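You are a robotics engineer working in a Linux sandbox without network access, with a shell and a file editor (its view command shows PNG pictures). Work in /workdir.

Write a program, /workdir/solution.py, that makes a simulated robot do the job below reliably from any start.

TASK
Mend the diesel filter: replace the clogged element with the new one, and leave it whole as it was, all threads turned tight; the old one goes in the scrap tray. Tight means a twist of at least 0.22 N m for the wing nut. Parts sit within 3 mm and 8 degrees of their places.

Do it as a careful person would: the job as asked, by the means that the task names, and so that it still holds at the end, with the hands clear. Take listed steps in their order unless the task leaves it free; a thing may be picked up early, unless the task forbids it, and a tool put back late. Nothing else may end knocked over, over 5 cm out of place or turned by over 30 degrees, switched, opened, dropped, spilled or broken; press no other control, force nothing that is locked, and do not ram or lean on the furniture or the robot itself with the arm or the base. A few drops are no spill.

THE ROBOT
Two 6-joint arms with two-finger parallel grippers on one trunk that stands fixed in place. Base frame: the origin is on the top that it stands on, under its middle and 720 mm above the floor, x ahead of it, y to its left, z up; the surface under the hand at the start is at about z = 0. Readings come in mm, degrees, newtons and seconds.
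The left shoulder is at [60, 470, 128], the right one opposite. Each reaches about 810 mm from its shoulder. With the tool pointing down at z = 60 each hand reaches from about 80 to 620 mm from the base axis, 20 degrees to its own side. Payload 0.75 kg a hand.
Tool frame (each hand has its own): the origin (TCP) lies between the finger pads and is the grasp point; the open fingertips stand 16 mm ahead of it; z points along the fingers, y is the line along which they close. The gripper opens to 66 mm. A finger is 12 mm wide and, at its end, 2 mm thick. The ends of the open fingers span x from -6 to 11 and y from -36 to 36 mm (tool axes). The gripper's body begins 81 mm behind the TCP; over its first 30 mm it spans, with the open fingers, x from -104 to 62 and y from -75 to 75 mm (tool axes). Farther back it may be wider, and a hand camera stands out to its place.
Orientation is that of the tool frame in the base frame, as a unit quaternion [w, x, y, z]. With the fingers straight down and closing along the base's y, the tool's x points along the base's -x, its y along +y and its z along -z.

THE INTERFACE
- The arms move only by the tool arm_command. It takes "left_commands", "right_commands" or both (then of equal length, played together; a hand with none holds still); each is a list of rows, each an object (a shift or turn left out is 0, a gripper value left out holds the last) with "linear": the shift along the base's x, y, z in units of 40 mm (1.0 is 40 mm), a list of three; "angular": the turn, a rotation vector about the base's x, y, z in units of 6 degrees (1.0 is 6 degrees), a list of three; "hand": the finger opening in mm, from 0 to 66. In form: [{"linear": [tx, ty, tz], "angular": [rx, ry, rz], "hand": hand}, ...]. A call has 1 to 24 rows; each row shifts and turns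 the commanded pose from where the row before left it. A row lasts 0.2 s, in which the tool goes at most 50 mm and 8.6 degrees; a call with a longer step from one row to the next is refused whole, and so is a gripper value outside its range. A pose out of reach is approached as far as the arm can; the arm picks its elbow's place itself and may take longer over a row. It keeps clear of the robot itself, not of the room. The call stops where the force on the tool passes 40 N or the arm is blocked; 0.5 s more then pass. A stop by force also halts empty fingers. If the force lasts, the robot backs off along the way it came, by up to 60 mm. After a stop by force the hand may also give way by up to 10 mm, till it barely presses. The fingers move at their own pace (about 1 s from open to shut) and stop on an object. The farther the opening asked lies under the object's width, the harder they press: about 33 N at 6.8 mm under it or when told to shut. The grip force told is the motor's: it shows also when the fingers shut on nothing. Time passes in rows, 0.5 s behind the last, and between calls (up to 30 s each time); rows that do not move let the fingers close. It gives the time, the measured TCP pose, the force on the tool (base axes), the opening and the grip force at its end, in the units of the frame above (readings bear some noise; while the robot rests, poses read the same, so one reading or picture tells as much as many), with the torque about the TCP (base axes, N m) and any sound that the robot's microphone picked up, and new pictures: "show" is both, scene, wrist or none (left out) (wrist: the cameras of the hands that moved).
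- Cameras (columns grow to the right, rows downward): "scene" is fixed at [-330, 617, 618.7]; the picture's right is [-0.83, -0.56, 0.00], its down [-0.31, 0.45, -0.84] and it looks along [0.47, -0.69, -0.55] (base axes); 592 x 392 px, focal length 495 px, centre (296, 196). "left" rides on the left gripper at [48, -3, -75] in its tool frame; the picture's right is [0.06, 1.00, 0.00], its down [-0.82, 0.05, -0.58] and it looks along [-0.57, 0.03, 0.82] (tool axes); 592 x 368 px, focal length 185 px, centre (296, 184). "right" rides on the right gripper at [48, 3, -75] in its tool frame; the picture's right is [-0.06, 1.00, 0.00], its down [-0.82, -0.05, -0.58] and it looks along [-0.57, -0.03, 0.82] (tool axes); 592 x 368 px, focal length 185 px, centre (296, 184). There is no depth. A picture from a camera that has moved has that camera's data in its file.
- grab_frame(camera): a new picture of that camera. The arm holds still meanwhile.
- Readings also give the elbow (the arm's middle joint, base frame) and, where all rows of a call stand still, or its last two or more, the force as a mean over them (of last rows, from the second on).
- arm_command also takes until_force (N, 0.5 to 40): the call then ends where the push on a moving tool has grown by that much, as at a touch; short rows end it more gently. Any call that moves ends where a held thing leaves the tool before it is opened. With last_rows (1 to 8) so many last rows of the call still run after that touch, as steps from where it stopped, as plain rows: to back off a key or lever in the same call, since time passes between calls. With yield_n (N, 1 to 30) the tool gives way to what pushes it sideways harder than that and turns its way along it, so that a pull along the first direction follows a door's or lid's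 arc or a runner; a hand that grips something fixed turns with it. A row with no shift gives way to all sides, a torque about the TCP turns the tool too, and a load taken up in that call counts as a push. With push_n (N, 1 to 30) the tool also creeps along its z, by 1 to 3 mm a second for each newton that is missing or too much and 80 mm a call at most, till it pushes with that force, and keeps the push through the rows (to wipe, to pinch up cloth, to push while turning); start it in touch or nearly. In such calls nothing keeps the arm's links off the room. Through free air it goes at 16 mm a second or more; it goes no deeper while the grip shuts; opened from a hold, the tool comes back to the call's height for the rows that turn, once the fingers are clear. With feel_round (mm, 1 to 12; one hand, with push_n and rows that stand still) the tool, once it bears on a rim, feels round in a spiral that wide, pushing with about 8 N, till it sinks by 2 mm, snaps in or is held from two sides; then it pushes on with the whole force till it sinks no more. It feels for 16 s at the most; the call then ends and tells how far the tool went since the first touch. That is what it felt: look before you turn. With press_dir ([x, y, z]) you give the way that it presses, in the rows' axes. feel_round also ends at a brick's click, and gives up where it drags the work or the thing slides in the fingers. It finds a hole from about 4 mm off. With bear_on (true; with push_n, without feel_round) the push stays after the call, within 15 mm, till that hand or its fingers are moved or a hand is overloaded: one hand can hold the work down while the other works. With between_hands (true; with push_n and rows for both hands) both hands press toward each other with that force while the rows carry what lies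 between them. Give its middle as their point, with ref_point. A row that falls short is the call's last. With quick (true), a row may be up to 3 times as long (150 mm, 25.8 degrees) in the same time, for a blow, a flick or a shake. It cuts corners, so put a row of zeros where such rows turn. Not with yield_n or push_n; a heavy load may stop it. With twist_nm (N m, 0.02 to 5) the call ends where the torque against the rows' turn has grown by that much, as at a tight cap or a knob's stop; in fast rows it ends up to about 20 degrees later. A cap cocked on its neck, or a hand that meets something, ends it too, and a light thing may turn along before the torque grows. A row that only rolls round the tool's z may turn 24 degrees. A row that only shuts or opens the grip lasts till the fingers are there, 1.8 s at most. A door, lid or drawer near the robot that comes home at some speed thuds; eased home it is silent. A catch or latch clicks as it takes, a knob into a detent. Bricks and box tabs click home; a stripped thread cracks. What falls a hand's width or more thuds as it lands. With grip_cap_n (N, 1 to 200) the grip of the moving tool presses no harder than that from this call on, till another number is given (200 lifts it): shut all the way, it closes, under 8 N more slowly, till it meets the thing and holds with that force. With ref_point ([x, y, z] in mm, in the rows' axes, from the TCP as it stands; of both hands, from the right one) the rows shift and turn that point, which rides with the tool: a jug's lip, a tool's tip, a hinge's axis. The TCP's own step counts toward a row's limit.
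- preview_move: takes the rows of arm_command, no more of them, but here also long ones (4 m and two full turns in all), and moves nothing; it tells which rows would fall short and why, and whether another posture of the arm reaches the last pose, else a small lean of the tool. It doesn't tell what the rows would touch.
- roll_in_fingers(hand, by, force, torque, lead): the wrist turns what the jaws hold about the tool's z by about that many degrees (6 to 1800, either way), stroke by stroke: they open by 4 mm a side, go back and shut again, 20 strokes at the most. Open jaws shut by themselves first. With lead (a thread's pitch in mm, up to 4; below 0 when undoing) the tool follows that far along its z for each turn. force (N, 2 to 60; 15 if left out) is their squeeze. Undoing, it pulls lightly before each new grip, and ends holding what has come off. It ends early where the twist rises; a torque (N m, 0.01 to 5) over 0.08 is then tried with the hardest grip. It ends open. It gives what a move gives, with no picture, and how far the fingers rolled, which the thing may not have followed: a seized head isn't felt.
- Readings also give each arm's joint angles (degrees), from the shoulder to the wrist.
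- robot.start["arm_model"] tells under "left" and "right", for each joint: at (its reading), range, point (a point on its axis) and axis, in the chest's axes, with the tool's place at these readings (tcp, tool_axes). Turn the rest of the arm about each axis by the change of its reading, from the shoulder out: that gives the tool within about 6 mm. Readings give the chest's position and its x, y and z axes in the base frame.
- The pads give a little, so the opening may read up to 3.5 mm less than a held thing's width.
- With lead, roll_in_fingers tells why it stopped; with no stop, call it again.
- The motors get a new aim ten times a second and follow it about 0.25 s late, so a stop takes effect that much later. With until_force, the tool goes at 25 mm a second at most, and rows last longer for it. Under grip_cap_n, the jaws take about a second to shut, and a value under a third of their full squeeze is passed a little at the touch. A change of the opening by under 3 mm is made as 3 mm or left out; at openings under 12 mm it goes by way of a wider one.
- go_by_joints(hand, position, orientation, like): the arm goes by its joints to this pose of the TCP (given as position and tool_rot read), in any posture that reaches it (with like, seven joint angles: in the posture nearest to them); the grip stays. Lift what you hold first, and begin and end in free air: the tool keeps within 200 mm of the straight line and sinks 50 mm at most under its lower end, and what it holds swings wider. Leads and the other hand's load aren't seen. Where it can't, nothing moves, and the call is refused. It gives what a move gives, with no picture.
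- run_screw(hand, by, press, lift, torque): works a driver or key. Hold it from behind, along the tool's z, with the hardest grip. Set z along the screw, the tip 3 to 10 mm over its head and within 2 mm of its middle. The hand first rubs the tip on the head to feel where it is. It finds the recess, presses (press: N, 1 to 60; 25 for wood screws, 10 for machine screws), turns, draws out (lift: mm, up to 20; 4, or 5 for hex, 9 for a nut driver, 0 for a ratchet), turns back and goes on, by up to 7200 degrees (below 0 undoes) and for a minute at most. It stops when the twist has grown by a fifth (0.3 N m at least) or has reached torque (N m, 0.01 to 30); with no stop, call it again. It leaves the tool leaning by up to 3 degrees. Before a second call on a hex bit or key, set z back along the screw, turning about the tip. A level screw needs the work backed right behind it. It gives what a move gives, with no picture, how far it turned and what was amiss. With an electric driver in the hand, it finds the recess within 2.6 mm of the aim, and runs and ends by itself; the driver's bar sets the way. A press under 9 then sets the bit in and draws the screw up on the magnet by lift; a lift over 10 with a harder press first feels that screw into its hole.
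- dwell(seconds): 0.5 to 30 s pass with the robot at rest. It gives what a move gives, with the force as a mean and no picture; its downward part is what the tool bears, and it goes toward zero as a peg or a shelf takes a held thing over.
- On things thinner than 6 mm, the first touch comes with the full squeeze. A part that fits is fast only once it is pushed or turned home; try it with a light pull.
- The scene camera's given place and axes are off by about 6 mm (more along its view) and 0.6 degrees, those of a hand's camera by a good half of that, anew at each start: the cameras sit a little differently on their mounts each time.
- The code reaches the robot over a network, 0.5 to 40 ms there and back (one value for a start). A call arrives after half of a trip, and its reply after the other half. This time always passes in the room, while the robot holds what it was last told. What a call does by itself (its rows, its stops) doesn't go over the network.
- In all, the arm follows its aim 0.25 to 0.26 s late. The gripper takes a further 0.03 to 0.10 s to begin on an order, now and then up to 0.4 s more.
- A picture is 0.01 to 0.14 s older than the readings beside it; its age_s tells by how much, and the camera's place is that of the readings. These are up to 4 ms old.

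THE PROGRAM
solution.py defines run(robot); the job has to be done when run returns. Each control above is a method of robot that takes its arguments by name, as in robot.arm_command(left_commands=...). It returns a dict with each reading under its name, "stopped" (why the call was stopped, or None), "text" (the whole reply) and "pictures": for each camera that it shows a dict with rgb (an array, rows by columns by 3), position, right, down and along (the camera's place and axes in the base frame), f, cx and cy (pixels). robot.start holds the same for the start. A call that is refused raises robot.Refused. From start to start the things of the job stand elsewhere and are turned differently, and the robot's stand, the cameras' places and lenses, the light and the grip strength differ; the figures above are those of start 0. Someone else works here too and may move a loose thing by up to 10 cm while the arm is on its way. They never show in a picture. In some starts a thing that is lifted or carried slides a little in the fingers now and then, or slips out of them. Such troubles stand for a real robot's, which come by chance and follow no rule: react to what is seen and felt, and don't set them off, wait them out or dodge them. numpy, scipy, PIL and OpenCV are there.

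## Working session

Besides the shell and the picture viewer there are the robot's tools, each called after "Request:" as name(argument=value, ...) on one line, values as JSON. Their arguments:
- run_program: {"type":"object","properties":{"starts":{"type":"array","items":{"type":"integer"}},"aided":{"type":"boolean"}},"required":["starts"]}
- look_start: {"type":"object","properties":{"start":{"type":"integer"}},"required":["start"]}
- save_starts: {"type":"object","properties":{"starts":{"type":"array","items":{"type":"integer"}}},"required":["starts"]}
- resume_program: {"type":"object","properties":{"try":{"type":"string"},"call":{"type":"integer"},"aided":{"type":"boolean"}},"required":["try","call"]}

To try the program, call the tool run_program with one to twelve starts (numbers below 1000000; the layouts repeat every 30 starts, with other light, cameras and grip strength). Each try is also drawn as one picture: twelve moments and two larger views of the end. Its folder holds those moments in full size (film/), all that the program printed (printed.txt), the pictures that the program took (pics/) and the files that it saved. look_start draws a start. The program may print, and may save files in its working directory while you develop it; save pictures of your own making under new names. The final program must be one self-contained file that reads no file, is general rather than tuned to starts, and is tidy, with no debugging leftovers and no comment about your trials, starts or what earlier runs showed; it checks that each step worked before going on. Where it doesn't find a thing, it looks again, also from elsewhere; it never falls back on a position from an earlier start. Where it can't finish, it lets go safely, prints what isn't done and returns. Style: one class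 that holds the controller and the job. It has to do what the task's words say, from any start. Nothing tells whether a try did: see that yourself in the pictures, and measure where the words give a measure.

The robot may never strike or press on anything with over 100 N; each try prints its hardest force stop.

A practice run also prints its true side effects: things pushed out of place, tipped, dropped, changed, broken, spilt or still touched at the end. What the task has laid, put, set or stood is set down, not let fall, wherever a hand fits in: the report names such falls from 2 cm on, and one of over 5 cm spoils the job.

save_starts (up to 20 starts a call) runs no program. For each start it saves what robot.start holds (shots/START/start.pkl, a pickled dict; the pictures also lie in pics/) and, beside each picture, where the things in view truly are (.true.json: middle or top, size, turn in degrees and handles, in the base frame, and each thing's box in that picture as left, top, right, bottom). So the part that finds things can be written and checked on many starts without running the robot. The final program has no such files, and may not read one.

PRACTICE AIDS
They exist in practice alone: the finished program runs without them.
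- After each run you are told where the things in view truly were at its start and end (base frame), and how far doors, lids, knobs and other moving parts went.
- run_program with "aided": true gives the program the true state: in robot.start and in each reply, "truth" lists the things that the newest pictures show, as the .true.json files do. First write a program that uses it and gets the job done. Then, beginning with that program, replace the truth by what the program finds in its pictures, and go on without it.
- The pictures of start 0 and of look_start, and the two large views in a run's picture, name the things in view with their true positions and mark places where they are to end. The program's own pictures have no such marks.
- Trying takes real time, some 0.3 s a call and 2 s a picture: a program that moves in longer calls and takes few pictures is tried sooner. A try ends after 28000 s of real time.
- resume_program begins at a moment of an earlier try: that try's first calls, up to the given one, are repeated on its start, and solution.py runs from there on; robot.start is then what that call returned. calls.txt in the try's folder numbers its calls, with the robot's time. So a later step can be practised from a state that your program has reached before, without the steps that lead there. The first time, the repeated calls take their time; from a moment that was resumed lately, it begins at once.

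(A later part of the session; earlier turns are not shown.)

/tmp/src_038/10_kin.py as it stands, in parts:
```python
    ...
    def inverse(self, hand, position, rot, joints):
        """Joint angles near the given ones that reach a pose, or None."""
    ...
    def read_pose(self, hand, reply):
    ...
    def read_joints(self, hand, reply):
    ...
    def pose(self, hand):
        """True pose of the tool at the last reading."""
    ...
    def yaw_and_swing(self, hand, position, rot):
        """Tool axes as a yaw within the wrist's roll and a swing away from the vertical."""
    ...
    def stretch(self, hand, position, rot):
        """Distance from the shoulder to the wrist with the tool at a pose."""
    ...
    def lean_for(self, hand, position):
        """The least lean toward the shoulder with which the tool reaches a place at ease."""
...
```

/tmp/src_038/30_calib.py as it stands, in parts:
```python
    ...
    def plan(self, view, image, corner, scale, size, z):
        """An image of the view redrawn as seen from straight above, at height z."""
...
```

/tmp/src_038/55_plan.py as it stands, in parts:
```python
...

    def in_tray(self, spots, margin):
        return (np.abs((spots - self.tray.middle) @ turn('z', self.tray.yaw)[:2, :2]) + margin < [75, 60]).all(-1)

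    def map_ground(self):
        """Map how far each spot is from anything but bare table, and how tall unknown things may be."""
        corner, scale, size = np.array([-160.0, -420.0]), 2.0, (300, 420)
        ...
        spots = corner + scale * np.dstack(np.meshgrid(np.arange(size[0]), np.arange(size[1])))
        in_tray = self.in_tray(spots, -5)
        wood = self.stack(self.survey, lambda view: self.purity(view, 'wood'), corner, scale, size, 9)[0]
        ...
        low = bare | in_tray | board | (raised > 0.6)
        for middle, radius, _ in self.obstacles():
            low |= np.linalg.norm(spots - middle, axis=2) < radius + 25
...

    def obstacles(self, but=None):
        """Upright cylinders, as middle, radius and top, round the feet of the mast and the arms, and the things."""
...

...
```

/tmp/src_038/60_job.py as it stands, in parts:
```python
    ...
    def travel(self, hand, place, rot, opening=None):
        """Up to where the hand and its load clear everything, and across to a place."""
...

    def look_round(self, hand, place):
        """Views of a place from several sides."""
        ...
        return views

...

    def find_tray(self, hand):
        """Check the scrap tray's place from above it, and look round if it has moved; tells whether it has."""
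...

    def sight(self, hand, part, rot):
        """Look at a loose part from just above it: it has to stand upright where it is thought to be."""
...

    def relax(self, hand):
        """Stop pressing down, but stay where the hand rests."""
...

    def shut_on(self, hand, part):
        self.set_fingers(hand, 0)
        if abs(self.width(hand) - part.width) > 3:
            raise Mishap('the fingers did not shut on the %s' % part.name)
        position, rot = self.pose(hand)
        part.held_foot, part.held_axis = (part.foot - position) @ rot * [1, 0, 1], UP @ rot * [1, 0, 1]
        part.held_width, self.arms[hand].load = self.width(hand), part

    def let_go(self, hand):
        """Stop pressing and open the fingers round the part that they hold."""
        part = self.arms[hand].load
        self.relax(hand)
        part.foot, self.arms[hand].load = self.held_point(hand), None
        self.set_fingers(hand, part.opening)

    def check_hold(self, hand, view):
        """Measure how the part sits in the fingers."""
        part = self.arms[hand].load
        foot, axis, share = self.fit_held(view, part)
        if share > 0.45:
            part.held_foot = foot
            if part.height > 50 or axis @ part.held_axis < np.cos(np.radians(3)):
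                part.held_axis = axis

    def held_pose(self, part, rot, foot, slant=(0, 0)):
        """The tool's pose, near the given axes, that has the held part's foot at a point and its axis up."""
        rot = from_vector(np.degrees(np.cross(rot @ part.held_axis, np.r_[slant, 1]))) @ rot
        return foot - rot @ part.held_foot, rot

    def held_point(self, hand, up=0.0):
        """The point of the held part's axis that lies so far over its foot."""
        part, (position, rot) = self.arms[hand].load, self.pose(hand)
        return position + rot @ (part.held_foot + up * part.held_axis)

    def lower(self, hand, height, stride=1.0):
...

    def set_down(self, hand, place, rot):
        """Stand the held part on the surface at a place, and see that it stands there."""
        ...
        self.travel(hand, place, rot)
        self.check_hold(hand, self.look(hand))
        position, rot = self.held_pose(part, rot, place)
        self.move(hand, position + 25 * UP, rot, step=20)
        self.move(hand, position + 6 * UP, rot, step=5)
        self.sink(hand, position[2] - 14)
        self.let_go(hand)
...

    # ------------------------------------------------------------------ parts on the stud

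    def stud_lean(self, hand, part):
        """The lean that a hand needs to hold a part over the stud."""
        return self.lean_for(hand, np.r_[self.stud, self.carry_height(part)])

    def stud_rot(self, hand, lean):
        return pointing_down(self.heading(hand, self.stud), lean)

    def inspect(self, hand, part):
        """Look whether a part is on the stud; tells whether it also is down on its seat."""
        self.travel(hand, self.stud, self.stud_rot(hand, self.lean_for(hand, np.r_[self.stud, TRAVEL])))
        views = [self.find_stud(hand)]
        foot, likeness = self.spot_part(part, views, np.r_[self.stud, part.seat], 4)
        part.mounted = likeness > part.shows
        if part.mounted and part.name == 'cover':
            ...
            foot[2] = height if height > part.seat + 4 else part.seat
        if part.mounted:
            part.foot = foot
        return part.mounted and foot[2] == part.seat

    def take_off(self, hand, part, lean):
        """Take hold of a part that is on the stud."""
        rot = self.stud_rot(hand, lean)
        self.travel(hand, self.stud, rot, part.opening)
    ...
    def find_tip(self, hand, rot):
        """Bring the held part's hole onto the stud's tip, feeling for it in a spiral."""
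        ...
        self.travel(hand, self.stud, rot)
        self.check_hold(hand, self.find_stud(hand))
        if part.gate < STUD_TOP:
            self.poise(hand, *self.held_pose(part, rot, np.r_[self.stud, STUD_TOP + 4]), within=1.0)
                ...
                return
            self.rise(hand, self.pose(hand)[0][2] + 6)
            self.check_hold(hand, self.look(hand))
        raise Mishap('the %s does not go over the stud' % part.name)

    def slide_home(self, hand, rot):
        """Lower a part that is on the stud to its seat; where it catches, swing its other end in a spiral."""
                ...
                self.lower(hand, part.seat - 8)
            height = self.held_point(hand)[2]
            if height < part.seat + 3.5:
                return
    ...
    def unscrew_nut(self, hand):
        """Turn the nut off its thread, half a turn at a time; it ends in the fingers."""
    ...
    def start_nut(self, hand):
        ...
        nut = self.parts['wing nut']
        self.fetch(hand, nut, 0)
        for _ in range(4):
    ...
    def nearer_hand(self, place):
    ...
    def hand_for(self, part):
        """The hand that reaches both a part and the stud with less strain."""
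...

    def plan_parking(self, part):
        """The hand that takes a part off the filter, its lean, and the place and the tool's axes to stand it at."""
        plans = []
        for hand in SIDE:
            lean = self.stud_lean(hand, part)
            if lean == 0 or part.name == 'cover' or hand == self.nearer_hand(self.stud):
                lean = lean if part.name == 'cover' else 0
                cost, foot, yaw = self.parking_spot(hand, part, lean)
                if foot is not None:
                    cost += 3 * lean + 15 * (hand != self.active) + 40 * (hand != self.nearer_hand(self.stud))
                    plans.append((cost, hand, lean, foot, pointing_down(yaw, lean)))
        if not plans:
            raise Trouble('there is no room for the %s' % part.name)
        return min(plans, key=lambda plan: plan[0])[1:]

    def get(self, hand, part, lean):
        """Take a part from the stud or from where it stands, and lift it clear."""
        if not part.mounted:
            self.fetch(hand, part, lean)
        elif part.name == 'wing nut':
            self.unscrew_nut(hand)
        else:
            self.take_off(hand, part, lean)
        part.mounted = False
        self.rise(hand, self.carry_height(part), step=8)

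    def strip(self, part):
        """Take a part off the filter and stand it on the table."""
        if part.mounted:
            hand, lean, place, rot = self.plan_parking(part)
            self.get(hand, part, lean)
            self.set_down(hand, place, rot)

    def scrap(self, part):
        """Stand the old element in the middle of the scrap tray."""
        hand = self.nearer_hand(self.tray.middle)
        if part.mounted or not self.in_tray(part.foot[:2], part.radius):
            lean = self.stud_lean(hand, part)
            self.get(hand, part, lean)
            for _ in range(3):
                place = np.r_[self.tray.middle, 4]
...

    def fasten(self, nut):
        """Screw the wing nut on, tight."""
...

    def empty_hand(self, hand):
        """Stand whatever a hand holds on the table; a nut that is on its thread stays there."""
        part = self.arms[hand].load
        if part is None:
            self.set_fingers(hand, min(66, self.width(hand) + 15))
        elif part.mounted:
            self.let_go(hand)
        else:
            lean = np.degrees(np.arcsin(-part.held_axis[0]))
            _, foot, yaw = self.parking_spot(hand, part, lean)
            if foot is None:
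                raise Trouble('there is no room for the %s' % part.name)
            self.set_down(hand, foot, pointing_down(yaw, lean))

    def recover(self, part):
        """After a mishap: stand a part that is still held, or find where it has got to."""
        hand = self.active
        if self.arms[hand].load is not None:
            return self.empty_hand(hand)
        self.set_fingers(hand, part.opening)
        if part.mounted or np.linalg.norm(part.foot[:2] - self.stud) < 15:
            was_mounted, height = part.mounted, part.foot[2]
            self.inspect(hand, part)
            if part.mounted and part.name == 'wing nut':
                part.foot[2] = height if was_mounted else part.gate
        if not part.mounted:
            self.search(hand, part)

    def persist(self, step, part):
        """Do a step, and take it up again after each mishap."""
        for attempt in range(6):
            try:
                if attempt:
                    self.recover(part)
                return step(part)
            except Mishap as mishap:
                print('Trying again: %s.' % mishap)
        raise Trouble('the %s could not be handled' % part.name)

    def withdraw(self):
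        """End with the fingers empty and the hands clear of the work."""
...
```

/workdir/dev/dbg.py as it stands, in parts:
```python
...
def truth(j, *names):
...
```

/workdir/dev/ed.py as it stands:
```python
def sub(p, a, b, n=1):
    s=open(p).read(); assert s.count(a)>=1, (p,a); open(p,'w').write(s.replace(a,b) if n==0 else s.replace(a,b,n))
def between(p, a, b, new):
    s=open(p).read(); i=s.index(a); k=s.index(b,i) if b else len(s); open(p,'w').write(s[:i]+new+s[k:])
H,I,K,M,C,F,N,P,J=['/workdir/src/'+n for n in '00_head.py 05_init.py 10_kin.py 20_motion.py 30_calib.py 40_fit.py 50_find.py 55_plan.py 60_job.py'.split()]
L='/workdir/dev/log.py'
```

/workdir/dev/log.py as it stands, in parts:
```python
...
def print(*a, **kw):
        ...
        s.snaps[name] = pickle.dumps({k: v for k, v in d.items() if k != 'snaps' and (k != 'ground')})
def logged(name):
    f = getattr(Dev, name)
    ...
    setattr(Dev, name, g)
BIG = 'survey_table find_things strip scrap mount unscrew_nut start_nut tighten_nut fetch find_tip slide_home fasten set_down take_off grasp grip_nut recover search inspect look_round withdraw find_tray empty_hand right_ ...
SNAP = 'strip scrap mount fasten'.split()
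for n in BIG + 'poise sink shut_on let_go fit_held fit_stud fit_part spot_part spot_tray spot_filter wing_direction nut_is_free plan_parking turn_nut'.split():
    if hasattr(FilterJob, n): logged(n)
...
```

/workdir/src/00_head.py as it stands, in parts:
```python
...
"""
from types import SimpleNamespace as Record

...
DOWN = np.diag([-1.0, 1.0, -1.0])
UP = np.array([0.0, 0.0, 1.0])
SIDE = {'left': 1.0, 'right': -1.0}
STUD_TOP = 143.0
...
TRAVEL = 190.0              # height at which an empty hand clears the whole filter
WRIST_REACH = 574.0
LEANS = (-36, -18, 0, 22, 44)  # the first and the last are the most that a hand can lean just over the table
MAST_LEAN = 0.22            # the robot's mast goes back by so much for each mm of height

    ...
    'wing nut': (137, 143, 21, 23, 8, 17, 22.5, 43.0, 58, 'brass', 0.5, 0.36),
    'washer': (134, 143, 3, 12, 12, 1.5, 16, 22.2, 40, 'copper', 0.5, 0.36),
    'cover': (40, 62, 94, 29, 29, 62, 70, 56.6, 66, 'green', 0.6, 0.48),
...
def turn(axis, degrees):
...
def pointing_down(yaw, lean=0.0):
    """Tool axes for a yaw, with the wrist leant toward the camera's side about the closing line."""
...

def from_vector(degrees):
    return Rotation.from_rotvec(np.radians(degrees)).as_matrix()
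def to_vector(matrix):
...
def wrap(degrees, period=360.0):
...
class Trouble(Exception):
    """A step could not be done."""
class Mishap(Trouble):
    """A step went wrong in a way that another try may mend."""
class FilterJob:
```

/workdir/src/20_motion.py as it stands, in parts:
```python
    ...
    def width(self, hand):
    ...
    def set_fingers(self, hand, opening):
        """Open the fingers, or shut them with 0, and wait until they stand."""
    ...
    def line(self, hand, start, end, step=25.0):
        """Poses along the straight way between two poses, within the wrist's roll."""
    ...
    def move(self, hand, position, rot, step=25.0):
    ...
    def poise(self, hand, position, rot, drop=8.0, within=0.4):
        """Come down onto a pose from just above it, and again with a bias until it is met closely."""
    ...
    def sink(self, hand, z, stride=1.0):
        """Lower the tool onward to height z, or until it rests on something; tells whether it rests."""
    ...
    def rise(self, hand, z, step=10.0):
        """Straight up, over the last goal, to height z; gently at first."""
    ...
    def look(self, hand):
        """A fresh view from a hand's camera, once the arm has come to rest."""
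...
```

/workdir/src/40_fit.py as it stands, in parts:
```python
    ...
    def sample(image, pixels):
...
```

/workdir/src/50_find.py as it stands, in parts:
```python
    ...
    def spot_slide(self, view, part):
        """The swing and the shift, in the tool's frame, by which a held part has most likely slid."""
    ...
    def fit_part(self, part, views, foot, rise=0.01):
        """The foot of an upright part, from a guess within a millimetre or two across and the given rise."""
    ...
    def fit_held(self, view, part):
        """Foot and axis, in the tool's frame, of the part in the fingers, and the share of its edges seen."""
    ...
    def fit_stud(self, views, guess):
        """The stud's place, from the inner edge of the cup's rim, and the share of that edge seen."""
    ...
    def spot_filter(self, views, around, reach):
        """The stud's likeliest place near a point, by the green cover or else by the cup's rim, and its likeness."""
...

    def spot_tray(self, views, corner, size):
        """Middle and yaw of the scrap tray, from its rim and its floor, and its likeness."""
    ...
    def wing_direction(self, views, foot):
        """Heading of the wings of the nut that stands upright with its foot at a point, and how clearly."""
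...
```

```bash
cd /workdir; cp -r src /tmp/src_mid; cat > /tmp/e.py <<'EOF'
exec(open('/workdir/dev/ed.py').read())
# ---- kinematics
s=open(K).read()
s+='''
    def strain(self, hand, position, rot):
        """How far a pose takes the arm past its easy reach, a joint toward its end, or the wrist toward straight."""
        excess, (low, high) = self.stretch(hand, position, rot) - WRIST_REACH, self.arms[hand].limits.T
        if excess > 0:
            return excess
        heading, yaw = self.heading(hand, position), self.yaw_and_swing(hand, position, rot)[0]
        joints = self.inverse(hand, position, rot, [-SIDE[hand] * heading, 0, 85, 0, 95, SIDE[hand] * (yaw - heading)])
        return 90.0 if joints is None else max(0.0, 25 - joints[4], *(low + 8 - joints), *(joints - high + 8))
'''
open(K,'w').write(s)

sub(H,'''def from_vector(''','''def upright_lean(axis):
    """The lean at which an axis, given in the tool's frame, points up."""
    return np.degrees(np.arctan2(-axis[0], -axis[2]))


def excess_lean(lean):
    """How far a lean is beyond those that a hand can have just over the table."""
    return max(0.0, LEANS[0] - lean, lean - LEANS[-1])


def from_vector(''')
sub(H,'''MAST_LEAN =''','''RIGHTS_ITSELF = 25.0        # a part that is let go with less tilt than this comes to stand
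MAST_LEAN =''')

between(P,'    def in_tray(','    def map_ground','''    def tray_depth(self, spots):
        """How far inside the scrap tray's rim some spots lie."""
        return ([75, 60] - np.abs((spots - self.tray.middle) @ turn('z', self.tray.yaw)[:2, :2])).min(-1)

''')
sub(P,'in_tray = self.in_tray(spots, -5)','in_tray = self.tray_depth(spots) > -5')
sub(P,'for middle, radius, _ in self.obstacles():','for middle, radius, _ in self.obstacles() + self.bulk():')
between(P,'    def obstacles(',None,'''    def on_ground(self, layer, spots):
        """What a layer of the ground map holds at some spots."""
        return self.sample(layer, (np.reshape(spots, (1, -1, 2)) - self.ground.corner) / self.ground.scale)[0]

    def obstacles(self, but=None):
        """Upright cylinders, as middle, radius and top, round the feet of the mast and the arms, and the things."""
        things = [(np.zeros(2), 50, 90), (self.stud, 5, STUD_TOP), (self.stud, 35, 48)]
        things += [(arm.points[1, :2], radius, top) for arm in self.arms.values() for radius, top in ((105, 70), (65, 200))]
        return things + [(self.stud if part.mounted else part.foot[:2], part.radius, part.foot[2] + part.height)
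                         for part in self.parts.values() if part is not but]

    def bulk(self):
        """Cylinders round the filter and its plate into which only the fingers may go."""
        return [(self.stud, 32, 160), (self.stud, 80, 40)]

    def taken(self, spot, part):
        """Whether a spot of the table belongs to something other than this part."""
        return (self.on_ground(self.ground.tall, spot)[0] > 40
                or any(np.linalg.norm(spot - middle) < radius + 3 for middle, radius, _ in self.obstacles(part)))

    @staticmethod
    def hull(opening):
        """Points round the fingers, and points round the camera, the body and the wrist, in the tool's frame."""
        fingers = [(x * (8 + 0.2 * back), y * (opening / 2 + 3 + 0.4 * back), 16 - back)
                   for back in (0, 25, 50, 75) for x in (-1, 1) for y in (-1, 1)]
        camera = [(x, y, -62) for x in (25, 48, 70) for y in (-25, 0, 25)]
        body = [(x, y, -81) for x in (-104, -62, -20, 20, 62) for y in (-75, -38, 0, 38, 75) if abs(x) < 30 or abs(y) < 50]
        wrist = [(x, y, z) for x in (-45, 45) for y in (-35, 0, 35) for z in (-140, -190)]
        return np.array(fingers), np.array(camera + body + wrist + [(-150, y, -110) for y in (-35, 0, 35)])

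    def rooms(self, position, rot, part=None):
        """The room, up to 40 mm, that a hand at a pose has from each thing but the part it is after."""
        rooms = []
        for points, grace, more in zip(self.hull(part.opening if part else 66), (15, -5), ([], self.bulk())):
            points = position + points @ rot.T
            (x, y, z), spots = points.T, points[:, :2]
            tall, free = self.on_ground(self.ground.tall, spots), self.on_ground(self.ground.room, spots)
            gaps = [(free + grace, 40), (np.abs(self.tray_depth(spots)) - 2, 35)]
            gaps += [(np.linalg.norm(spots - middle, axis=1) - radius, top) for middle, radius, top in self.obstacles(part) + more]
            rooms += [np.where(tall > 15, (z - tall) / 2, 40).min(), np.hypot(x - np.clip(x, -MAST_LEAN * z, 0), y).min() - 24]
            rooms += [np.maximum(gap, 2 * (z - top)).min() for gap, top in gaps]
        return np.minimum(40, rooms)

    def clearance(self, position, rot, part=None):
        return self.rooms(position, rot, part).min()

    def eased(self, hand, position, rot):
        """A pose without its lean, if that is steep and the arm reaches there without it."""
        yaw, swing = self.yaw_and_swing(hand, position, rot)
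        steep = np.linalg.norm(swing) > 20 and self.stretch(hand, position, DOWN) < WRIST_REACH
        return position, pointing_down(yaw) if steep else rot

    def route(self, hand, goal):
        """Poses on the way to a pose: straight, or through the free room in front of the shoulder if that is safer."""
        here, load = self.pose(hand), self.arms[hand].load
        start, end = self.eased(hand, *here), self.eased(hand, *goal)
        ways = [self.line(hand, start, end)]
        for rot in (start[1], end[1]):
            via = np.array([170, SIDE[hand] * 220, end[0][2]]), rot
            ways.append(self.line(hand, start, via) + self.line(hand, via, end))
        way = max(ways, key=lambda way: min([25] + [self.clearance(*pose, load) for pose in way]) + 4 * (way is ways[0]))
        return self.line(hand, here, start)[:-1] + way[:-1] + self.line(hand, end, goal, first=True)

    def homeward(self, hand, position):
        """Level direction from a place to the free room in front of a hand's shoulder."""
        way = np.array([200, SIDE[hand] * 250]) - position[:2]
        return way / max(15, np.linalg.norm(way))

    @staticmethod
    def carry_height(part):
        """Height of the TCP at which a held part clears the stud, also after sliding in the fingers."""
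        return max(TRAVEL, STUD_TOP + 24 + part.grip)

    @staticmethod
    def grip_position(part, foot, axis, rot):
        """Where the TCP has to be for the pads to take a part, and whether the fingertips then meet its ground."""
        held, ground = foot + part.hold * axis, foot[2] - part.girth * np.hypot(*axis[:2])
        least = 16 + (6 * abs(rot[2, 0]) + ground - held[2]) / -rot[2, 2]
        return held - max(least, part.grip - part.hold) * rot[:, 2], least > part.grip - part.hold - 2.5

    def awkwardness(self, hand, part, position, rot):
        """The cost of a hand's coming to a pose: for want of room, for strain, and for earlier tries of it."""
        over = np.r_[position[:2], self.carry_height(part)]
        offset = abs(self.yaw_and_swing(hand, position, rot)[0] - self.heading(hand, position))
        strain = max(self.strain(hand, over, rot), self.strain(hand, position, rot), offset - 160)
        way = self.line(hand, (np.r_[self.stud, over[2]], pointing_down(self.heading(hand, self.stud))), (over, rot), 1000)
        rooms = np.min([self.rooms(*pose, part) for pose in [(position, rot), ((position + over) / 2, rot)] + way[::-4]], 0)
        tries = sum(np.linalg.norm(position - place) < 12 and np.linalg.norm(to_vector(rot @ axes.T)) < 20
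                    for place, axes in self.tried)
        return 4 * np.linalg.norm(40 - rooms) + 10 * max(0, 5 - rooms.min()) + 0.15 * offset + 20 * strain + 100 * tries

    def best_yaw(self, hand, part, foot, lean, only=None):
        """The yaw, of all or of those given, at which a hand best has an upright part at a place, and its cost."""
        yaws = only or self.heading(hand, foot) + np.arange(-150, 151, 15)
        rots = [pointing_down(yaw, lean) for yaw in yaws]
        costs = [self.awkwardness(hand, part, self.grip_position(part, foot, UP, rot)[0], rot) for rot in rots]
        return yaws[np.argmin(costs)], min(costs)

    def parking_spot(self, hand, part, lean):
        """A spot of bare table, with room all round, where a hand can stand a part: cost, foot and yaw."""
        spots, room = self.ground.spots[::6, ::6].reshape(-1, 2), self.ground.room[::6, ::6].ravel()
        for middle, radius, top in self.obstacles(part) + self.bulk():
            wide = 45 if max(top, part.height) > 50 and top < 100 else 15
            room = np.minimum(room, np.linalg.norm(spots - middle, axis=1) - radius - wide)
        if part.height > 50:
            room = np.minimum(room, np.linalg.norm(spots - self.tray.middle, axis=1) - 75)
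        reach = np.linalg.norm(spots - self.arms[hand].points[1, :2], axis=1)
        costs = (0.4 * np.linalg.norm(spots - self.stud, axis=1) + 3 * np.maximum(0, 55 - room) + 12 * np.maximum(0, 36 - room)
                 + 3 * np.maximum(0, 230 - reach) + np.maximum(0, reach - 400) + np.maximum(0, 60 - spots[:, 0]))
        costs[(room < 22) | (reach < 180) | (reach > 490)] = np.inf
        best = np.inf, None, None
        for _ in range(20):
            if costs.min() < best[0]:
                foot = np.r_[spots[costs.argmin()], 0]
                yaw, cost = self.best_yaw(hand, part, foot, lean)
                best = min(best, (costs.min() + cost, foot, yaw), key=lambda entry: entry[0])
                costs[np.linalg.norm(spots - foot[:2], axis=1) < 20] = np.inf
        return best

    def plan_grip(self, hand, part):
        """The tool's axes with which a hand takes a part that stands loose so as to get it over the stud, and the cost."""
        wings = [part.yaw, part.yaw + 180] if part.name == 'wing nut' else None
        lean = 0 if wings else max(self.lean_for(hand, np.r_[xy, self.carry_height(part)]) for xy in (self.stud, part.foot[:2]))
        yaw, cost = self.best_yaw(hand, part, part.foot, lean, wings)
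        return pointing_down(yaw, lean), cost

    def plan_rescue(self, part):
        """The best grip on a part that lies or stands awkwardly: cost, hand, tool axes, and the part's foot and axis.

        A lying part is taken aslant where there is room, so that leaning the hand the other way stands it up.
        """
        poses, plans = [(part.foot, part.axis)], []
        if part.axis[2] > 0.5:
            yaws = part.yaw + np.arange(0, 360, 180 if part.name == 'wing nut' else 20)
        else:
            yaws = np.degrees(np.arctan2(part.axis[1], part.axis[0])) + np.array([0, 180])
            if part.name not in ('wing nut', 'cover'):
                poses.append((part.foot + part.height * part.axis, -part.axis))
        for hand, yaw, lean, (foot, axis) in product(SIDE, yaws, LEANS, poses):
            rot = pointing_down(yaw, lean)
            tilt = excess_lean(upright_lean(axis @ rot))
            cost = self.awkwardness(hand, part, self.grip_position(part, foot, axis, rot)[0], rot)
            cost += (3 * tilt + 4 * abs(lean) * axis[2] if tilt < RIGHTS_ITSELF else 200 + abs(lean))
            plans.append((cost + 40 * (hand != self.nearer_hand(self.stud)), hand, rot, foot, axis))
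        return min(plans, key=lambda plan: plan[0])
''')
sub(P,"return self.line(hand, here, start)[:-1] + way[:-1] + self.line(hand, end, goal, first=True)",
"""before = [] if start[1] is here[1] else self.line(hand, here, start)
        return before + way + ([] if end[1] is goal[1] else self.line(hand, end, goal))""")
sub(H,'from types import','from itertools import product\nfrom types import')
EOF
python3 /tmp/e.py; sed -n 1,20p src/55_plan.py | head -5
```

```text
    # ------------------------------------------------------------------ room for the hands and the parts

    def agreement(self, corner, scale, size, z):
        """Plan of how well views from different places agree that the surface lies at height z."""
        patterns, scores = [], []
```

```bash
cd /workdir; cat > /tmp/e.py <<'EOF'
exec(open('/workdir/dev/ed.py').read())
between(J,'    def look_round(','    def find_tray(','''    def look_round(self, hand, place, z=np.inf):
        """Views of a place from several sides, from the travelling height or as far down toward z as there is room."""
        views, heading, load = [], self.heading(hand, place), self.arms[hand].load
        for offset in (-110, 0, 110):
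            rot = pointing_down(heading + offset)
            position = np.r_[place[:2], TRAVEL if load is None else self.carry_height(load)] - 8 * rot[:, 0]
            for _ in range(30):
                if self.strain(hand, position, rot) > 0 or self.clearance(position, rot, load) < 12:
                    position[:2] += 15 * self.homeward(hand, position)
            self.travel(hand, position, rot, 66 if load is None else None)
            while position[2] - 12 > z and self.clearance(position - 12 * UP, rot) > 12:
                position[2] -= 12
            self.move(hand, position, rot, step=20)
            views.append(self.look(hand))
        return views

    def find_stud(self, hand):
        """Measure the stud's place afresh from above it, following the filter if it has moved; gives the view."""
        rot = self.arms[hand].goal[1]
        for least_share in (0.5, 0.35, 0.35):
            view = self.look(hand)
            if self.arms[hand].load is not None:
                self.check_hold(hand, view)
            stud, share = self.fit_stud([view], self.stud)
            if share >= least_share:
                self.stud = stud
                return view
            self.stud = self.spot_filter(self.look_round(hand, self.stud), self.stud, 120)[0]
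            self.travel(hand, self.stud, rot)
        raise Trouble('the filter does not show')

''')
between(J,'    def sight(','    def relax(','''    def adopt(self, part, views, pose):
        """Take the pose at which the views show a loose part as its own."""
        part.foot, part.axis = pose.foot, pose.axis
        if pose.axis[2] > 0.5:
            part.foot = self.fit_part(part, views, pose.foot)
            if part.name == 'wing nut':
                part.yaw = self.wing_direction(views, part.foot)[0] - 90

    def sight(self, hand, part, rot):
        """Look at a loose part from just above it: it has to stand upright where it is thought to be."""
        self.move(hand, part.foot + (part.height + 55) * UP, rot, step=15)
        views = [self.look(hand)]
        pose = self.spot_pose(part, views, part.foot, 7, [part.foot[2]])
        if pose.odds < 1 or pose.axis[2] < 0.5:
            raise Mishap('the %s does not stand where it should' % part.name)
        self.adopt(part, views, pose)

    def guesses(self, part, views, place):
        """Poses round a place at which far views may show a part, the likeliest first."""
        spots = place + 48 * np.mgrid[-3:4, -3:4].reshape(2, -1).T
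        poses = [self.spot_pose(part, views, spot, 24, (0, 9)) for spot in spots]
        poses = [pose for pose in poses if not self.taken(pose.middle, part)]
        for name, level in (('cover', 124), ('old element', 100), ('new element', 100)):
            if self.parts[name].mounted and part.height < 50 and np.linalg.norm(place - self.stud) < 150:
                poses.append(self.spot_pose(part, views, self.stud, 24, [level]))
                break
        return sorted((pose for pose in poses if pose.odds > 0.6), key=lambda pose: -pose.odds)

    def search(self, part):
        """Find a loose part, first round the place where it last was and then all over the table."""
        last, checked, best = part.foot[:2], [], (0, None, None)
        places = np.array(list(product((40, 190, 340), (-330, -165, 0, 165, 330))))
        for place in [last, *places[np.argsort(np.linalg.norm(places - last, axis=1))]]:
            for guess in self.guesses(part, self.look_round(self.nearer_hand(place), place), place)[:3]:
                if all(np.linalg.norm(guess.middle - spot) > 12 for spot in checked):
                    checked.append(guess.middle)
                    views = self.look_round(self.nearer_hand(guess.middle), guess.middle, guess.level + part.height + 45)
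                    pose = self.spot_pose(part, views, guess.middle, 14, [guess.level] if guess.level > 9 else (0, 4, 9, 13))
                    pose.odds -= 0.1 * sum(np.linalg.norm(tried[:2] - pose.middle) < 25 for tried, _ in self.tried)
                    best = max(best, (pose.odds, views, pose), key=lambda entry: entry[0])
                if best[0] > 1.2:
                    return self.adopt(part, *best[1:])
            if best[0] > 1:
                return self.adopt(part, *best[1:])
        raise Trouble('the %s does not show' % part.name)

    def grasp(self, hand, part, rot):
        """Come down round a part and shut the fingers on it."""
        position, grounded = self.grip_position(part, part.foot, part.axis, rot)
        top = part.foot[2] + part.height * part.axis[2] + part.girth * np.hypot(*part.axis[:2])
        self.tried.append((position, rot))
        self.poise(hand, np.r_[position[:2], max(position[2] + 6, top + 22)], rot)
        if grounded and not part.mounted:
            self.sink(hand, position[2] + 5, stride=10)
            if self.sink(hand, position[2] - 6):
                self.relax(hand)
        elif self.sink(hand, position[2], stride=15):
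            raise Mishap('the fingers met something beside the %s' % part.name)
        self.shut_on(hand, part)

''')
between(J,'    def shut_on(','    def held_pose(','''    def shut_on(self, hand, part):
        self.set_fingers(hand, 0)
        least = part.width if part.axis[2] > 0.5 else min(part.width, 2 * part.girth)
        if not least - 3 < self.width(hand) < part.width + 3:
            raise Mishap('the fingers did not shut on the %s' % part.name)
        position, rot = self.pose(hand)
        part.held_foot, part.held_axis = (part.foot - position) @ rot * [1, 0, 1], part.axis @ rot * [1, 0, 1]
        part.held_width, self.arms[hand].load = self.width(hand), part

    def let_go(self, hand):
        """Stop pressing and open the fingers round the part that they hold."""
        part = self.arms[hand].load
        self.relax(hand)
        part.foot, part.axis, part.fell, self.arms[hand].load = self.held_point(hand), UP, False, None
        self.set_fingers(hand, part.opening)

    def check_hold(self, hand, view):
        """Measure how the part sits in the fingers; it is a mishap if it has swung far."""
        part = self.arms[hand].load
        lean = upright_lean(part.held_axis)
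        if excess_lean(lean):
            return
        angle, shift = self.spot_slide(view, part) if part.height > 50 else (0, 0)
        if abs(angle) > 4 or np.linalg.norm(shift) > 4:
            part.held_foot, part.held_axis = shift + turn('y', angle) @ part.held_foot, turn('y', angle) @ part.held_axis
        foot, axis, share = self.fit_held(view, part)
        if share > 0.45:
            part.held_foot = foot
            if part.height > 50 or axis @ part.held_axis < np.cos(np.radians(3)):
                part.held_axis = axis
        if abs(upright_lean(part.held_axis) - lean) > 8:
            raise Mishap('the %s has swung in the fingers' % part.name)

''')
between(J,'    def set_down(','    # ------------------------------------------------------------------ parts on the stud','''    def resting_rot(self, part, yaw):
        """The tool's axes that put the held part down: upright if the hand can lean so far, else flat."""
        lean = upright_lean(part.held_axis)
        if excess_lean(lean) > RIGHTS_ITSELF:
            lean -= 90 * np.sign(lean)
        return pointing_down(yaw, np.clip(lean, LEANS[0], LEANS[-1]))

    def set_down(self, hand, place, yaw):
        """Put the held part down on the surface at a place, and see that it stands there."""
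        part = self.arms[hand].load
        self.travel(hand, place, self.resting_rot(part, yaw))
        self.check_hold(hand, self.look(hand))
        rot = self.resting_rot(part, yaw)
        aslant = rot @ part.held_axis * [1, 1, 0]
        position = place + part.girth * np.linalg.norm(aslant) * UP - part.height / 2 * aslant - rot @ part.held_foot
        self.move(hand, position + 25 * UP, rot, step=20)
        if not self.sink(hand, position[2] + 6, stride=10):
            self.sink(hand, position[2] - 14)
        self.let_go(hand)
        part.foot = np.r_[part.foot[:2] + part.height / 2 * aslant[:2], place[2]]
        self.rise(hand, part.foot[2] + part.height + 40)
        self.sight(hand, part, self.eased(hand, position, rot)[1])

    def fetch(self, hand, part):
        """Pick up a part that stands loose, looking for it on the way."""
        rot = self.plan_grip(hand, part)[0]
        self.travel(hand, part.foot, rot, part.opening)
        self.sight(hand, part, rot)
        if part.name == 'wing nut':
            rot = pointing_down(self.yaw(hand) + wrap(part.yaw - self.yaw(hand), 180))
        self.grasp(hand, part, rot)

''')
between(J,'    def stud_lean(','    def inspect(','''    def stud_lean(self, hand, part):
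        """The lean that a hand needs to hold a part over the stud."""
        return 0.0 if part.name == 'wing nut' else self.lean_for(hand, np.r_[self.stud, self.carry_height(part)])

    def stud_rot(self, hand, lean):
        return pointing_down(self.heading(hand, self.stud), lean)

''')
sub(J,'''part.mounted = likeness > part.shows''','''part.mounted = likeness > part.stands''')
sub(J,'''        if part.mounted:
            part.foot = foot
        return''','''        if part.mounted:
            part.foot, part.axis = foot, UP
        return''')
sub(J,'''    def take_off(self, hand, part, lean):
        """Take hold of a part that is on the stud."""
        rot = self.stud_rot(hand, lean)''','''    def take_off(self, hand, part):
        """Take hold of a part that is on the stud."""
        rot = self.stud_rot(hand, self.stud_lean(hand, part))''')
sub(J,'''        self.check_hold(hand, self.find_stud(hand))
''','''        self.find_stud(hand)
''')
sub(J,'''            self.rise(hand, self.pose(hand)[0][2] + 6)
            self.check_hold(hand, self.look(hand))
''','''            self.check_hold(hand, self.look(hand))
            if self.held_point(hand)[2] > part.gate + 4:
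                break
            self.rise(hand, self.pose(hand)[0][2] + 6)
''')
sub(J,'''            height = self.held_point(hand)[2]
            if height < part.seat + 3.5:''','''            if self.held_point(hand)[2] > part.seat + 3.5:
                self.check_hold(hand, self.look(hand))
            height = self.held_point(hand)[2]
            if height < part.seat + 3.5:''')
sub(J,"self.fetch(hand, nut, 0)","self.fetch(hand, nut)")
between(J,'    def plan_parking(','    def fasten(','''    def plan_parking(self, part):
        """The hand that takes a part off the filter, and the place and the yaw to stand it at."""
        plans = []
        for hand in SIDE:
            lean = self.lean_for(hand, np.r_[self.stud, self.carry_height(part)])
            if lean == 0 or part.name == 'cover' or hand == self.nearer_hand(self.stud):
                cost, foot, yaw = self.parking_spot(hand, part, self.stud_lean(hand, part))
                cost += 3 * lean + 15 * (hand != self.active) + 40 * (hand != self.nearer_hand(self.stud))
                plans.append((cost, hand, foot, yaw))
        cost, *plan = min(plans, key=lambda plan: plan[0])
        if np.isinf(cost):
            raise Trouble('there is no room for the %s' % part.name)
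        return plan

    def get(self, hand, part):
        """Take a part from the stud or from where it stands, and lift it clear."""
        if not part.mounted:
            self.fetch(hand, part)
        elif part.name == 'wing nut':
            self.unscrew_nut(hand)
        else:
            self.take_off(hand, part)
        part.mounted = False
        self.rise(hand, self.carry_height(part), step=8)

    def strip(self, part):
        """Take a part off the filter and stand it on the table."""
        if part.mounted:
            hand, place, yaw = self.plan_parking(part)
            self.get(hand, part)
            self.set_down(hand, place, yaw)

    def scrap(self, part):
        """Stand the old element in the middle of the scrap tray."""
        hand = self.nearer_hand(self.tray.middle)
        if part.mounted or part.fell or self.tray_depth(part.foot[:2]) < part.radius:
            self.get(hand, part)
            for _ in range(3):
                place = np.r_[self.tray.middle, 4]
                yaw = self.best_yaw(hand, part, place, upright_lean(part.held_axis))[0]
                self.travel(hand, place, self.resting_rot(part, yaw))
                if not self.find_tray(hand):
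                    break
            self.set_down(hand, place, yaw)
        self.travel(hand, part.foot, pointing_down(self.best_yaw(hand, part, part.foot, 0)[0]))
        self.find_tray(hand)
        if self.tray_depth(part.foot[:2]) < part.radius:
            raise Mishap('the old element is not in the scrap tray')

    def mount(self, part):
        """Put a part on the stud, down on its seat."""
        if part.mounted and part.foot[2] == part.seat and not part.fell:
            return
        hand = self.hand_for(part)
        self.get(hand, part)
        rot = self.stud_rot(hand, upright_lean(part.held_axis))
        self.find_tip(hand, rot)
        self.slide_home(hand, rot)
        self.let_go(hand)
        if not self.inspect(hand, part):
            raise Mishap('the %s is not on its seat' % part.name)

''')
between(J,'    def empty_hand(','    def withdraw(','''    def empty_hand(self, hand):
        """Put whatever a hand holds on the table; a part that is on the stud stays there."""
        part = self.arms[hand].load
        if part is None:
            self.set_fingers(hand, min(66, self.width(hand) + 15))
        elif part.mounted:
            self.let_go(hand)
        else:
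            lean = upright_lean(part.held_axis)
            if excess_lean(lean) > RIGHTS_ITSELF:
                lean = -lean  # it will lie, and needs room for the slanted grip that stands it up
            _, foot, yaw = self.parking_spot(hand, part, np.clip(lean, LEANS[0], LEANS[-1]))
            if foot is None:
                raise Trouble('there is no room for the %s' % part.name)
            self.set_down(hand, foot, yaw)

    def handy(self, part):
        """Whether a loose part stands clear of the filter, where the hand that needs it can take it at ease."""
        clear = np.linalg.norm(part.foot[:2] - self.stud) > (100 if part.height > 50 else 45)
        return clear and part.axis[2] > 0.5 and self.plan_grip(self.hand_for(part), part)[1] < 300

    def rescue(self, part):
        """Take a part that lies, or stands awkwardly, to a free spot of the table."""
        cost, hand, rot, part.foot, part.axis = self.plan_rescue(part)
        if cost > 1200:
            raise Trouble('no hand can get at the %s' % part.name)
        self.travel(hand, self.grip_position(part, part.foot, part.axis, rot)[0], rot, part.opening)
        self.grasp(hand, part, rot)
        self.rise(hand, self.carry_height(part), step=8)
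        self.empty_hand(hand)

    def recover(self, part):
        """After a mishap: put down a part that is still held, or find where it has got to and stand it up."""
        hand = self.active
        if self.arms[hand].load is not None:
            return self.empty_hand(hand)
        self.set_fingers(hand, part.opening)
        if part.mounted or np.linalg.norm(part.foot[:2] - self.stud) < 30:
            was_mounted, height = part.mounted, part.foot[2]
            self.inspect(hand, part)
            if part.mounted and part.name == 'wing nut':
                part.foot[2] = height if was_mounted else part.gate
        if not part.mounted:
            self.search(part)
            if not self.handy(part):
                self.rescue(part)

    def persist(self, step, part):
        """Do a step, and take it up again after each mishap."""
        self.tried = []
        for attempt in range(14):
            try:
                if attempt:
                    self.recover(part)
                return step(part)
            except Mishap as mishap:
                print('Trying again: %s.' % mishap)
        raise Trouble('the %s could not be handled' % part.name)

''')
sub(H,"40, 'copper', 0.5, 0.36)","40, 'copper', 0.5, 0.58)")
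sub(L,"empty_hand right_up'","empty_hand rescue'")
sub(L,"plan_parking turn_nut'","plan_parking turn_nut plan_rescue handy adopt spot_slide parking_spot plan_grip'")
sub(L," spot_part spot_tray"," spot_tray")
sub(L,"""def logged(name):""","""    def guesses(s, part, views, place):
        g = FilterJob.guesses(s, part, views, place)
        P(' ' * 2 * s.depth + 'guesses', '; '.join('%.2f %s L%d %s' % (p.odds, p.middle.round(), p.level, 'up' if p.axis[2] > .5 else 'lies') for p in g[:5])); return g
    def spot_pose(s, part, views, around, reach, levels):
        p = FilterJob.spot_pose(s, part, views, around, reach, levels)
        if reach < 20: P(' ' * 2 * s.depth + 'pose %.2f %s L%d axis %s' % (p.odds, p.middle.round(1), p.level, p.axis))
        return p
def logged(name):""")
sub(L,"plan_rescue handy adopt spot_slide","plan_rescue handy spot_slide")
EOF
python3 /tmp/e.py; cat > /tmp/t.py <<'EOF'
exec(open('/workdir/dev/off.py').read())
import time
j=load('/workdir/runs/040_start46/state.pkl'); j.tried=[]
for p in j.parts.values(): p.fell=False
# seed check of strain against real joints
for e in j.trace[50::60]:
    for h in SIDE:
        pos,rot=j.read_pose(h,e); q=j.read_joints(h,e)
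        hd=j.heading(h,pos); yaw=j.yaw_and_swing(h,pos,rot)[0]
        t=time.time(); s=j.inverse(h,pos,rot,[-SIDE[h]*hd,0,85,0,95,SIDE[h]*(yaw-hd)]); t=time.time()-t
        print(h,q,np.abs(s-q).max().round(1),j.strain(h,pos,rot),'%.1f ms'%(t*1e3))
t=time.time(); print(j.parking_spot('left',j.parts['cover'],16),time.time()-t)
t=time.time(); print(j.parking_spot('right',j.parts['spring'],-36),time.time()-t)
t=time.time(); print(j.parking_spot('right',j.parts['spring'],44),time.time()-t)
EOF
python3 /tmp/t.py
```

```text
left [ 37.9 -25.  101.1   0.3 103.5  37.7] 0.1 0.0 1.1 ms
right [ 66.  -19.8 115.7  16.4  91.7  65.2] 0.1 0.0 0.9 ms
left [ 81.9  21.3  74.5  -1.7  84.7 161.8] 0.0 0.0 0.8 ms
right [ 37.6 -25.3 101.2   0.1 103.7  37.4] 0.1 0.0 0.7 msTraceback (most recent call last):
  File "/tmp/t.py", line 8, in <module>
    pos,rot=j.read_pose(h,e); q=j.read_joints(h,e)
            ~~~~~~~~~~~^^^^^
  File "src", line 149, in read_pose
KeyError: 'left_tool_rot'
```

```bash
cd /workdir; sed -i "s/^for e in j.trace\[50::60\]:/for e in [e for e in j.trace if 'left_tool_rot' in e][50::150]:/" /tmp/t.py; python3 /tmp/t.py
```

```text
left [81.8 21.6 68.4 -1.3 91.3 71.3] 0.1 0.0 1.1 ms
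right [ 37.7 -25.1 101.2   0.  103.6  37.4] 0.1 0.0 0.7 ms
left [81.8 22.5 82.6 -1.2 75.9  0. ] 0.0 0.0 0.7 ms
right [ 37.6 -25.4 101.2   0.1 103.7  37.3] 0.1 0.0 0.7 ms
left [ 74.3   1.2 125.6  -1.5  54.3 -64.5] 0.1 0.0 1.0 ms
right [ 37.3 -25.1 101.7  -2.5 103.2  36. ] 0.1 0.0 0.7 ms
left [ 53.6  -2.3 138.   -1.5  45.4  -0.1] 0.1 0.0 1.1 ms
right [ 37.6 -24.4 101.3  -2.3 103.7  35.9] 0.1 0.0 0.7 ms
left [ 30.3  12.1  82.3  -1.3  86.9 -60.9] 0.1 0.0 0.6 ms
right [ 37.5 -24.2 101.1  -2.3 103.8  36.1] 0.1 0.0 0.7 ms
(np.float64(135.5235419605971), array([344., 276.,   0.]), np.float64(-34.33692787473161)) 0.20714545249938965
(np.float64(233.96698499792552), array([ 188., -156.,    0.]), np.float64(-82.17793711860915)) 2.4928274154663086
(np.float64(167.5273509563546), array([ 188., -204.,    0.]), np.float64(94.30300027266756)) 2.588658571243286
```

```bash
cd /workdir; cat > /tmp/t.py <<'EOF'
exec(open('/workdir/dev/off.py').read())
import time
for st in sys.argv[1:]:
    j=load('/workdir/runs/040_start%s/state.pkl'%st); j.tried=[]
    for p in j.parts.values(): p.fell=False
    for d in j.drops:
        for v in d.far+d.near: v.tints={}
        for n,(f,m) in d.far[0].feet.items(): j.parts[n].foot,j.parts[n].mounted=f.copy(),m
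        part=j.parts[d.name]; c=np.array(d.truth['centre'])
        t=time.time(); g=j.guesses(part,d.far,d.at[:2]); t=time.time()-t
        s='; '.join('%.2f%s%s'%(p.odds,'U' if p.axis[2]>.5 else 'L','*' if np.linalg.norm(p.middle-c[:2])<12 else str(p.middle.round().astype(int))) for p in g[:4])
        p=j.spot_pose(part,d.near,c[:2]+[3,-4],14,(0,4,9,13))
        j.adopt(part,d.near,p)
        print(st,'%-11s'%d.name,c.round().astype(int),'t%d'%d.truth['tilt'],'mv%d'%np.linalg.norm(c[:2]-d.at[:2]),'|',s,'| %.0fs near %.2f%s L%d err %.1f'%(t,p.odds,'U' if p.axis[2]>.5 else 'L',p.level,np.linalg.norm(p.middle-c[:2])),end=' ')
        h=j.handy(part); r=j.plan_rescue(part)
        print('handy %d rescue %.0f %s lean %.0f'%(h,r[0],r[1],np.degrees(np.arcsin(-r[2][2,0]))),flush=True)
        for v in d.far+d.near: v.tints={}
EOF
(python3 /tmp/t.py 46 61 > /tmp/o1 2>&1 & python3 /tmp/t.py 64 72 > /tmp/o2 2>&1; wait); cat /tmp/o1 /tmp/o2
```

```text
46 wing nut    [190   4  11] t63 mv155 | 1.20U[196  21]; 1.12U[197  22]; 0.96U[ 64 244]; 0.93U[81 22] | 11s near 1.47L L4 err 2.9 handy 0 rescue 644 right lean 44
46 wing nut    [143 177  11] t0 mv83 | 1.36U*; 1.02U[76 16]; 1.00U[ 62 245]; 0.85L[131  73] | 11s near 1.34U L0 err 2.0 handy 0 rescue 340 left lean -0
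46 wing nut    [227 126   8] t90 mv30 | 1.48L*; 1.03U[212 130]; 0.99U[ 56 252]; 0.96U[77 16] | 10s near 1.73L L0 err 2.9 handy 0 rescue 216 left lean -36
46 spring      [216 -56   8] t90 mv76 | 1.41L[113 -33]; 1.33U[  96 -266]; 1.30U[  95 -267]; 1.28U[179  34] | 7s near 1.31L L0 err 4.4 handy 0 rescue 399 right lean 22
46 spring      [ 138 -206   10] t0 mv104 | 1.38L[113 -33]; 1.30U[179  34]; 1.26U[  95 -266]; 1.20U[  95 -267] | 7s near 1.89U L0 err 3.0 handy 1 rescue 177 right lean -0
46 washer      [182 325   2] t180 mv52 | 1.51U*; 1.44U*; 0.98L[205 289]; 0.94L[258 407] | 5s near 1.70U L0 err 2.1 handy 1 rescue 32 left lean -0
46 old element [229 224  30] t0 mv29 | 1.61U*; 1.47U*; 0.86L[319 140]; 0.79L[321 140] | 5s near 1.61U L0 err 2.9 handy 1 rescue 14 left lean -0
46 new element [191 163  22] t90 mv65 | 1.28L*; 0.81L[112  79]; 0.80L[ 90 231]; 0.75U[  5 324] | 6s near 1.35L L0 err 1.7 handy 0 rescue 344 left lean 44
46 cover       [438 249  29] t90 mv97 | 1.31L*; 0.96L[424 253]; 0.89L[415 251]; 0.88L[465 236] | 13s near 1.45L L0 err 5.2 handy 0 rescue 324 left lean 22
61 wing nut    [ 243 -260   11] t0 mv44 | 1.51U*; 0.60U[ 364 -250]; 0.60L[ 243 -239]; 0.60L[ 360 -176] | 11s near 1.56U L0 err 5.3 handy 1 rescue 88 right lean -0
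61 wing nut    [ 266 -194    8] t90 mv28 | 1.51L*; 1.26L*; 1.26L*; 1.19L* | 11s near 1.84L L0 err 6.1 handy 0 rescue 191 right lean 44
61 wing nut    [ 231 -131   16] t140 mv86 | 1.34L*; 0.82U*; 0.63U[ 366 -250]; 0.62U[ 371 -251] | 10s near 1.12L L4 err 5.9 handy 0 rescue 404 right lean 44
61 wing nut    [ 241 -208    8] t90 mv10 | 1.71L*; 0.72U[ 226 -204]; 0.70L[ 253 -184]; 0.66L[ 275 -198] | 10s near 1.92L L0 err 5.3 handy 0 rescue 306 right lean -0
61 washer      [ 238 -336    2] t180 mv38 | 1.67U*; 0.96U[ 128 -280]; 0.95U[ 128 -280]; 0.94L[ 288 -222] | 4s near 1.73U L0 err 5.9 handy 1 rescue 0 right lean -0
61 old element [ 367 -322   22] t90 mv61 | 1.11L*; 0.67U[ 177 -268]; 0.64L[ 342 -258] | 5s near 1.54L L0 err 6.6 handy 0 rescue 381 right lean 44
61 new element [283  67  22] t90 mv65 | 1.31L*; 0.79L[376 102]; 0.74L[208  18]; 0.66L[371   1] | 5s near 1.53L L0 err 4.8 handy 0 rescue 317 left lean -0
61 cover       [130 -46  29] t90 mv96 | 1.40L*; 1.35L*; 1.14L*; 1.11L* | 12s near 1.57L L0 err 3.6 handy 0 rescue 589 left lean -36
64 washer      [288 358   2] t0 mv4 | 1.58U*; 1.17L[241 211]; 1.05L[165 330]; 0.97L[204 339] | 5s near 1.68U L0 err 4.0 handy 1 rescue 21 left lean -0
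64 old element [309  72  22] t90 mv76 | 1.34L*; 1.30L*; 1.19L*; 1.08L[209  83] | 5s near 1.35L L0 err 4.7 handy 0 rescue 304 left lean -0
64 new element [454 305  22] t90 mv75 | 1.20L*; 0.93U[482 459]; 0.90U[480 486]; 0.66U[465 455] | 5s near 1.50L L0 err 5.3 handy 0 rescue 294 left lean -0
64 cover       [118  99  37] t78 mv97 | 1.20L*; 1.07L[103 104]; 0.91L[112 121]; 0.79L[101 121] | 13s near 1.28L L4 err 8.4 handy 0 rescue 430 left lean 44
72 wing nut    [  39 -143   11] t0 mv17 | 1.24U*; 1.02U[ 145 -313]; 0.90U*; 0.84U[111 -44] | 11s near 1.36U L0 err 6.1 handy 0 rescue 289 right lean 22
72 wing nut    [  56 -148   11] t0 mv4 | 1.41U*; 1.07U[ 145 -313]; 0.77U[111 -43]; 0.73U[ 222 -289] | 11s near 1.33U L0 err 5.4 handy 1 rescue 53 right lean -0
72 wing nut    [ 221 -157   11] t0 mv165 | 1.11U*; 1.07U[ 145 -314]; 0.78U[111 -44]; 0.78U[ 221 -289] | 11s near 1.35U L0 err 5.9 handy 1 rescue 137 right lean -0
72 wing nut    [133 -81  20] t90 mv99 | 1.31L*; 1.22L*; 1.07U[117 -70]; 1.06U[116 -73] | 11s near 1.50L L13 err 4.4 handy 0 rescue 655 right lean -0
72 spring      [ 126 -154    8] t90 mv70 | 2.41U[ 145 -314]; 2.39U[110 -44]; 1.39U[ -29 -296]; 1.28U[-55   3] | 9s near 1.30L L0 err 5.9 handy 0 rescue 374 right lean -18
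72 washer      [  26 -228    2] t180 mv13 | 1.57U*; 0.88L[  -1 -254]; 0.82L[  10 -178]; 0.82L[  -3 -302] | 5s near 1.64U L0 err 4.6 handy 1 rescue 11 right lean -0
72 old element [  75 -177   26] t81 mv71 | 1.23L*; 0.79L[-108 -175]; 0.62U[138  13]; 0.62L[ -99 -172] | 7s near 1.28L L4 err 5.9 handy 0 rescue 284 right lean -0
72 new element [ 246 -326   30] t89 mv63 | 1.43U[ 122 -225]; 1.38L*; 1.35L*; 0.68L[ 199 -326] | 5s near 1.41L L4 err 4.8 handy 0 rescue 310 right lean -0
72 cover       [ 74 134  29] t90 mv60 | 1.34L*; 0.93L[ 81 147]; 0.92L[ 83 119]; 0.81L[ 79 119] | 14s near 1.46L L0 err 5.3 handy 0 rescue 516 left lean 44
```

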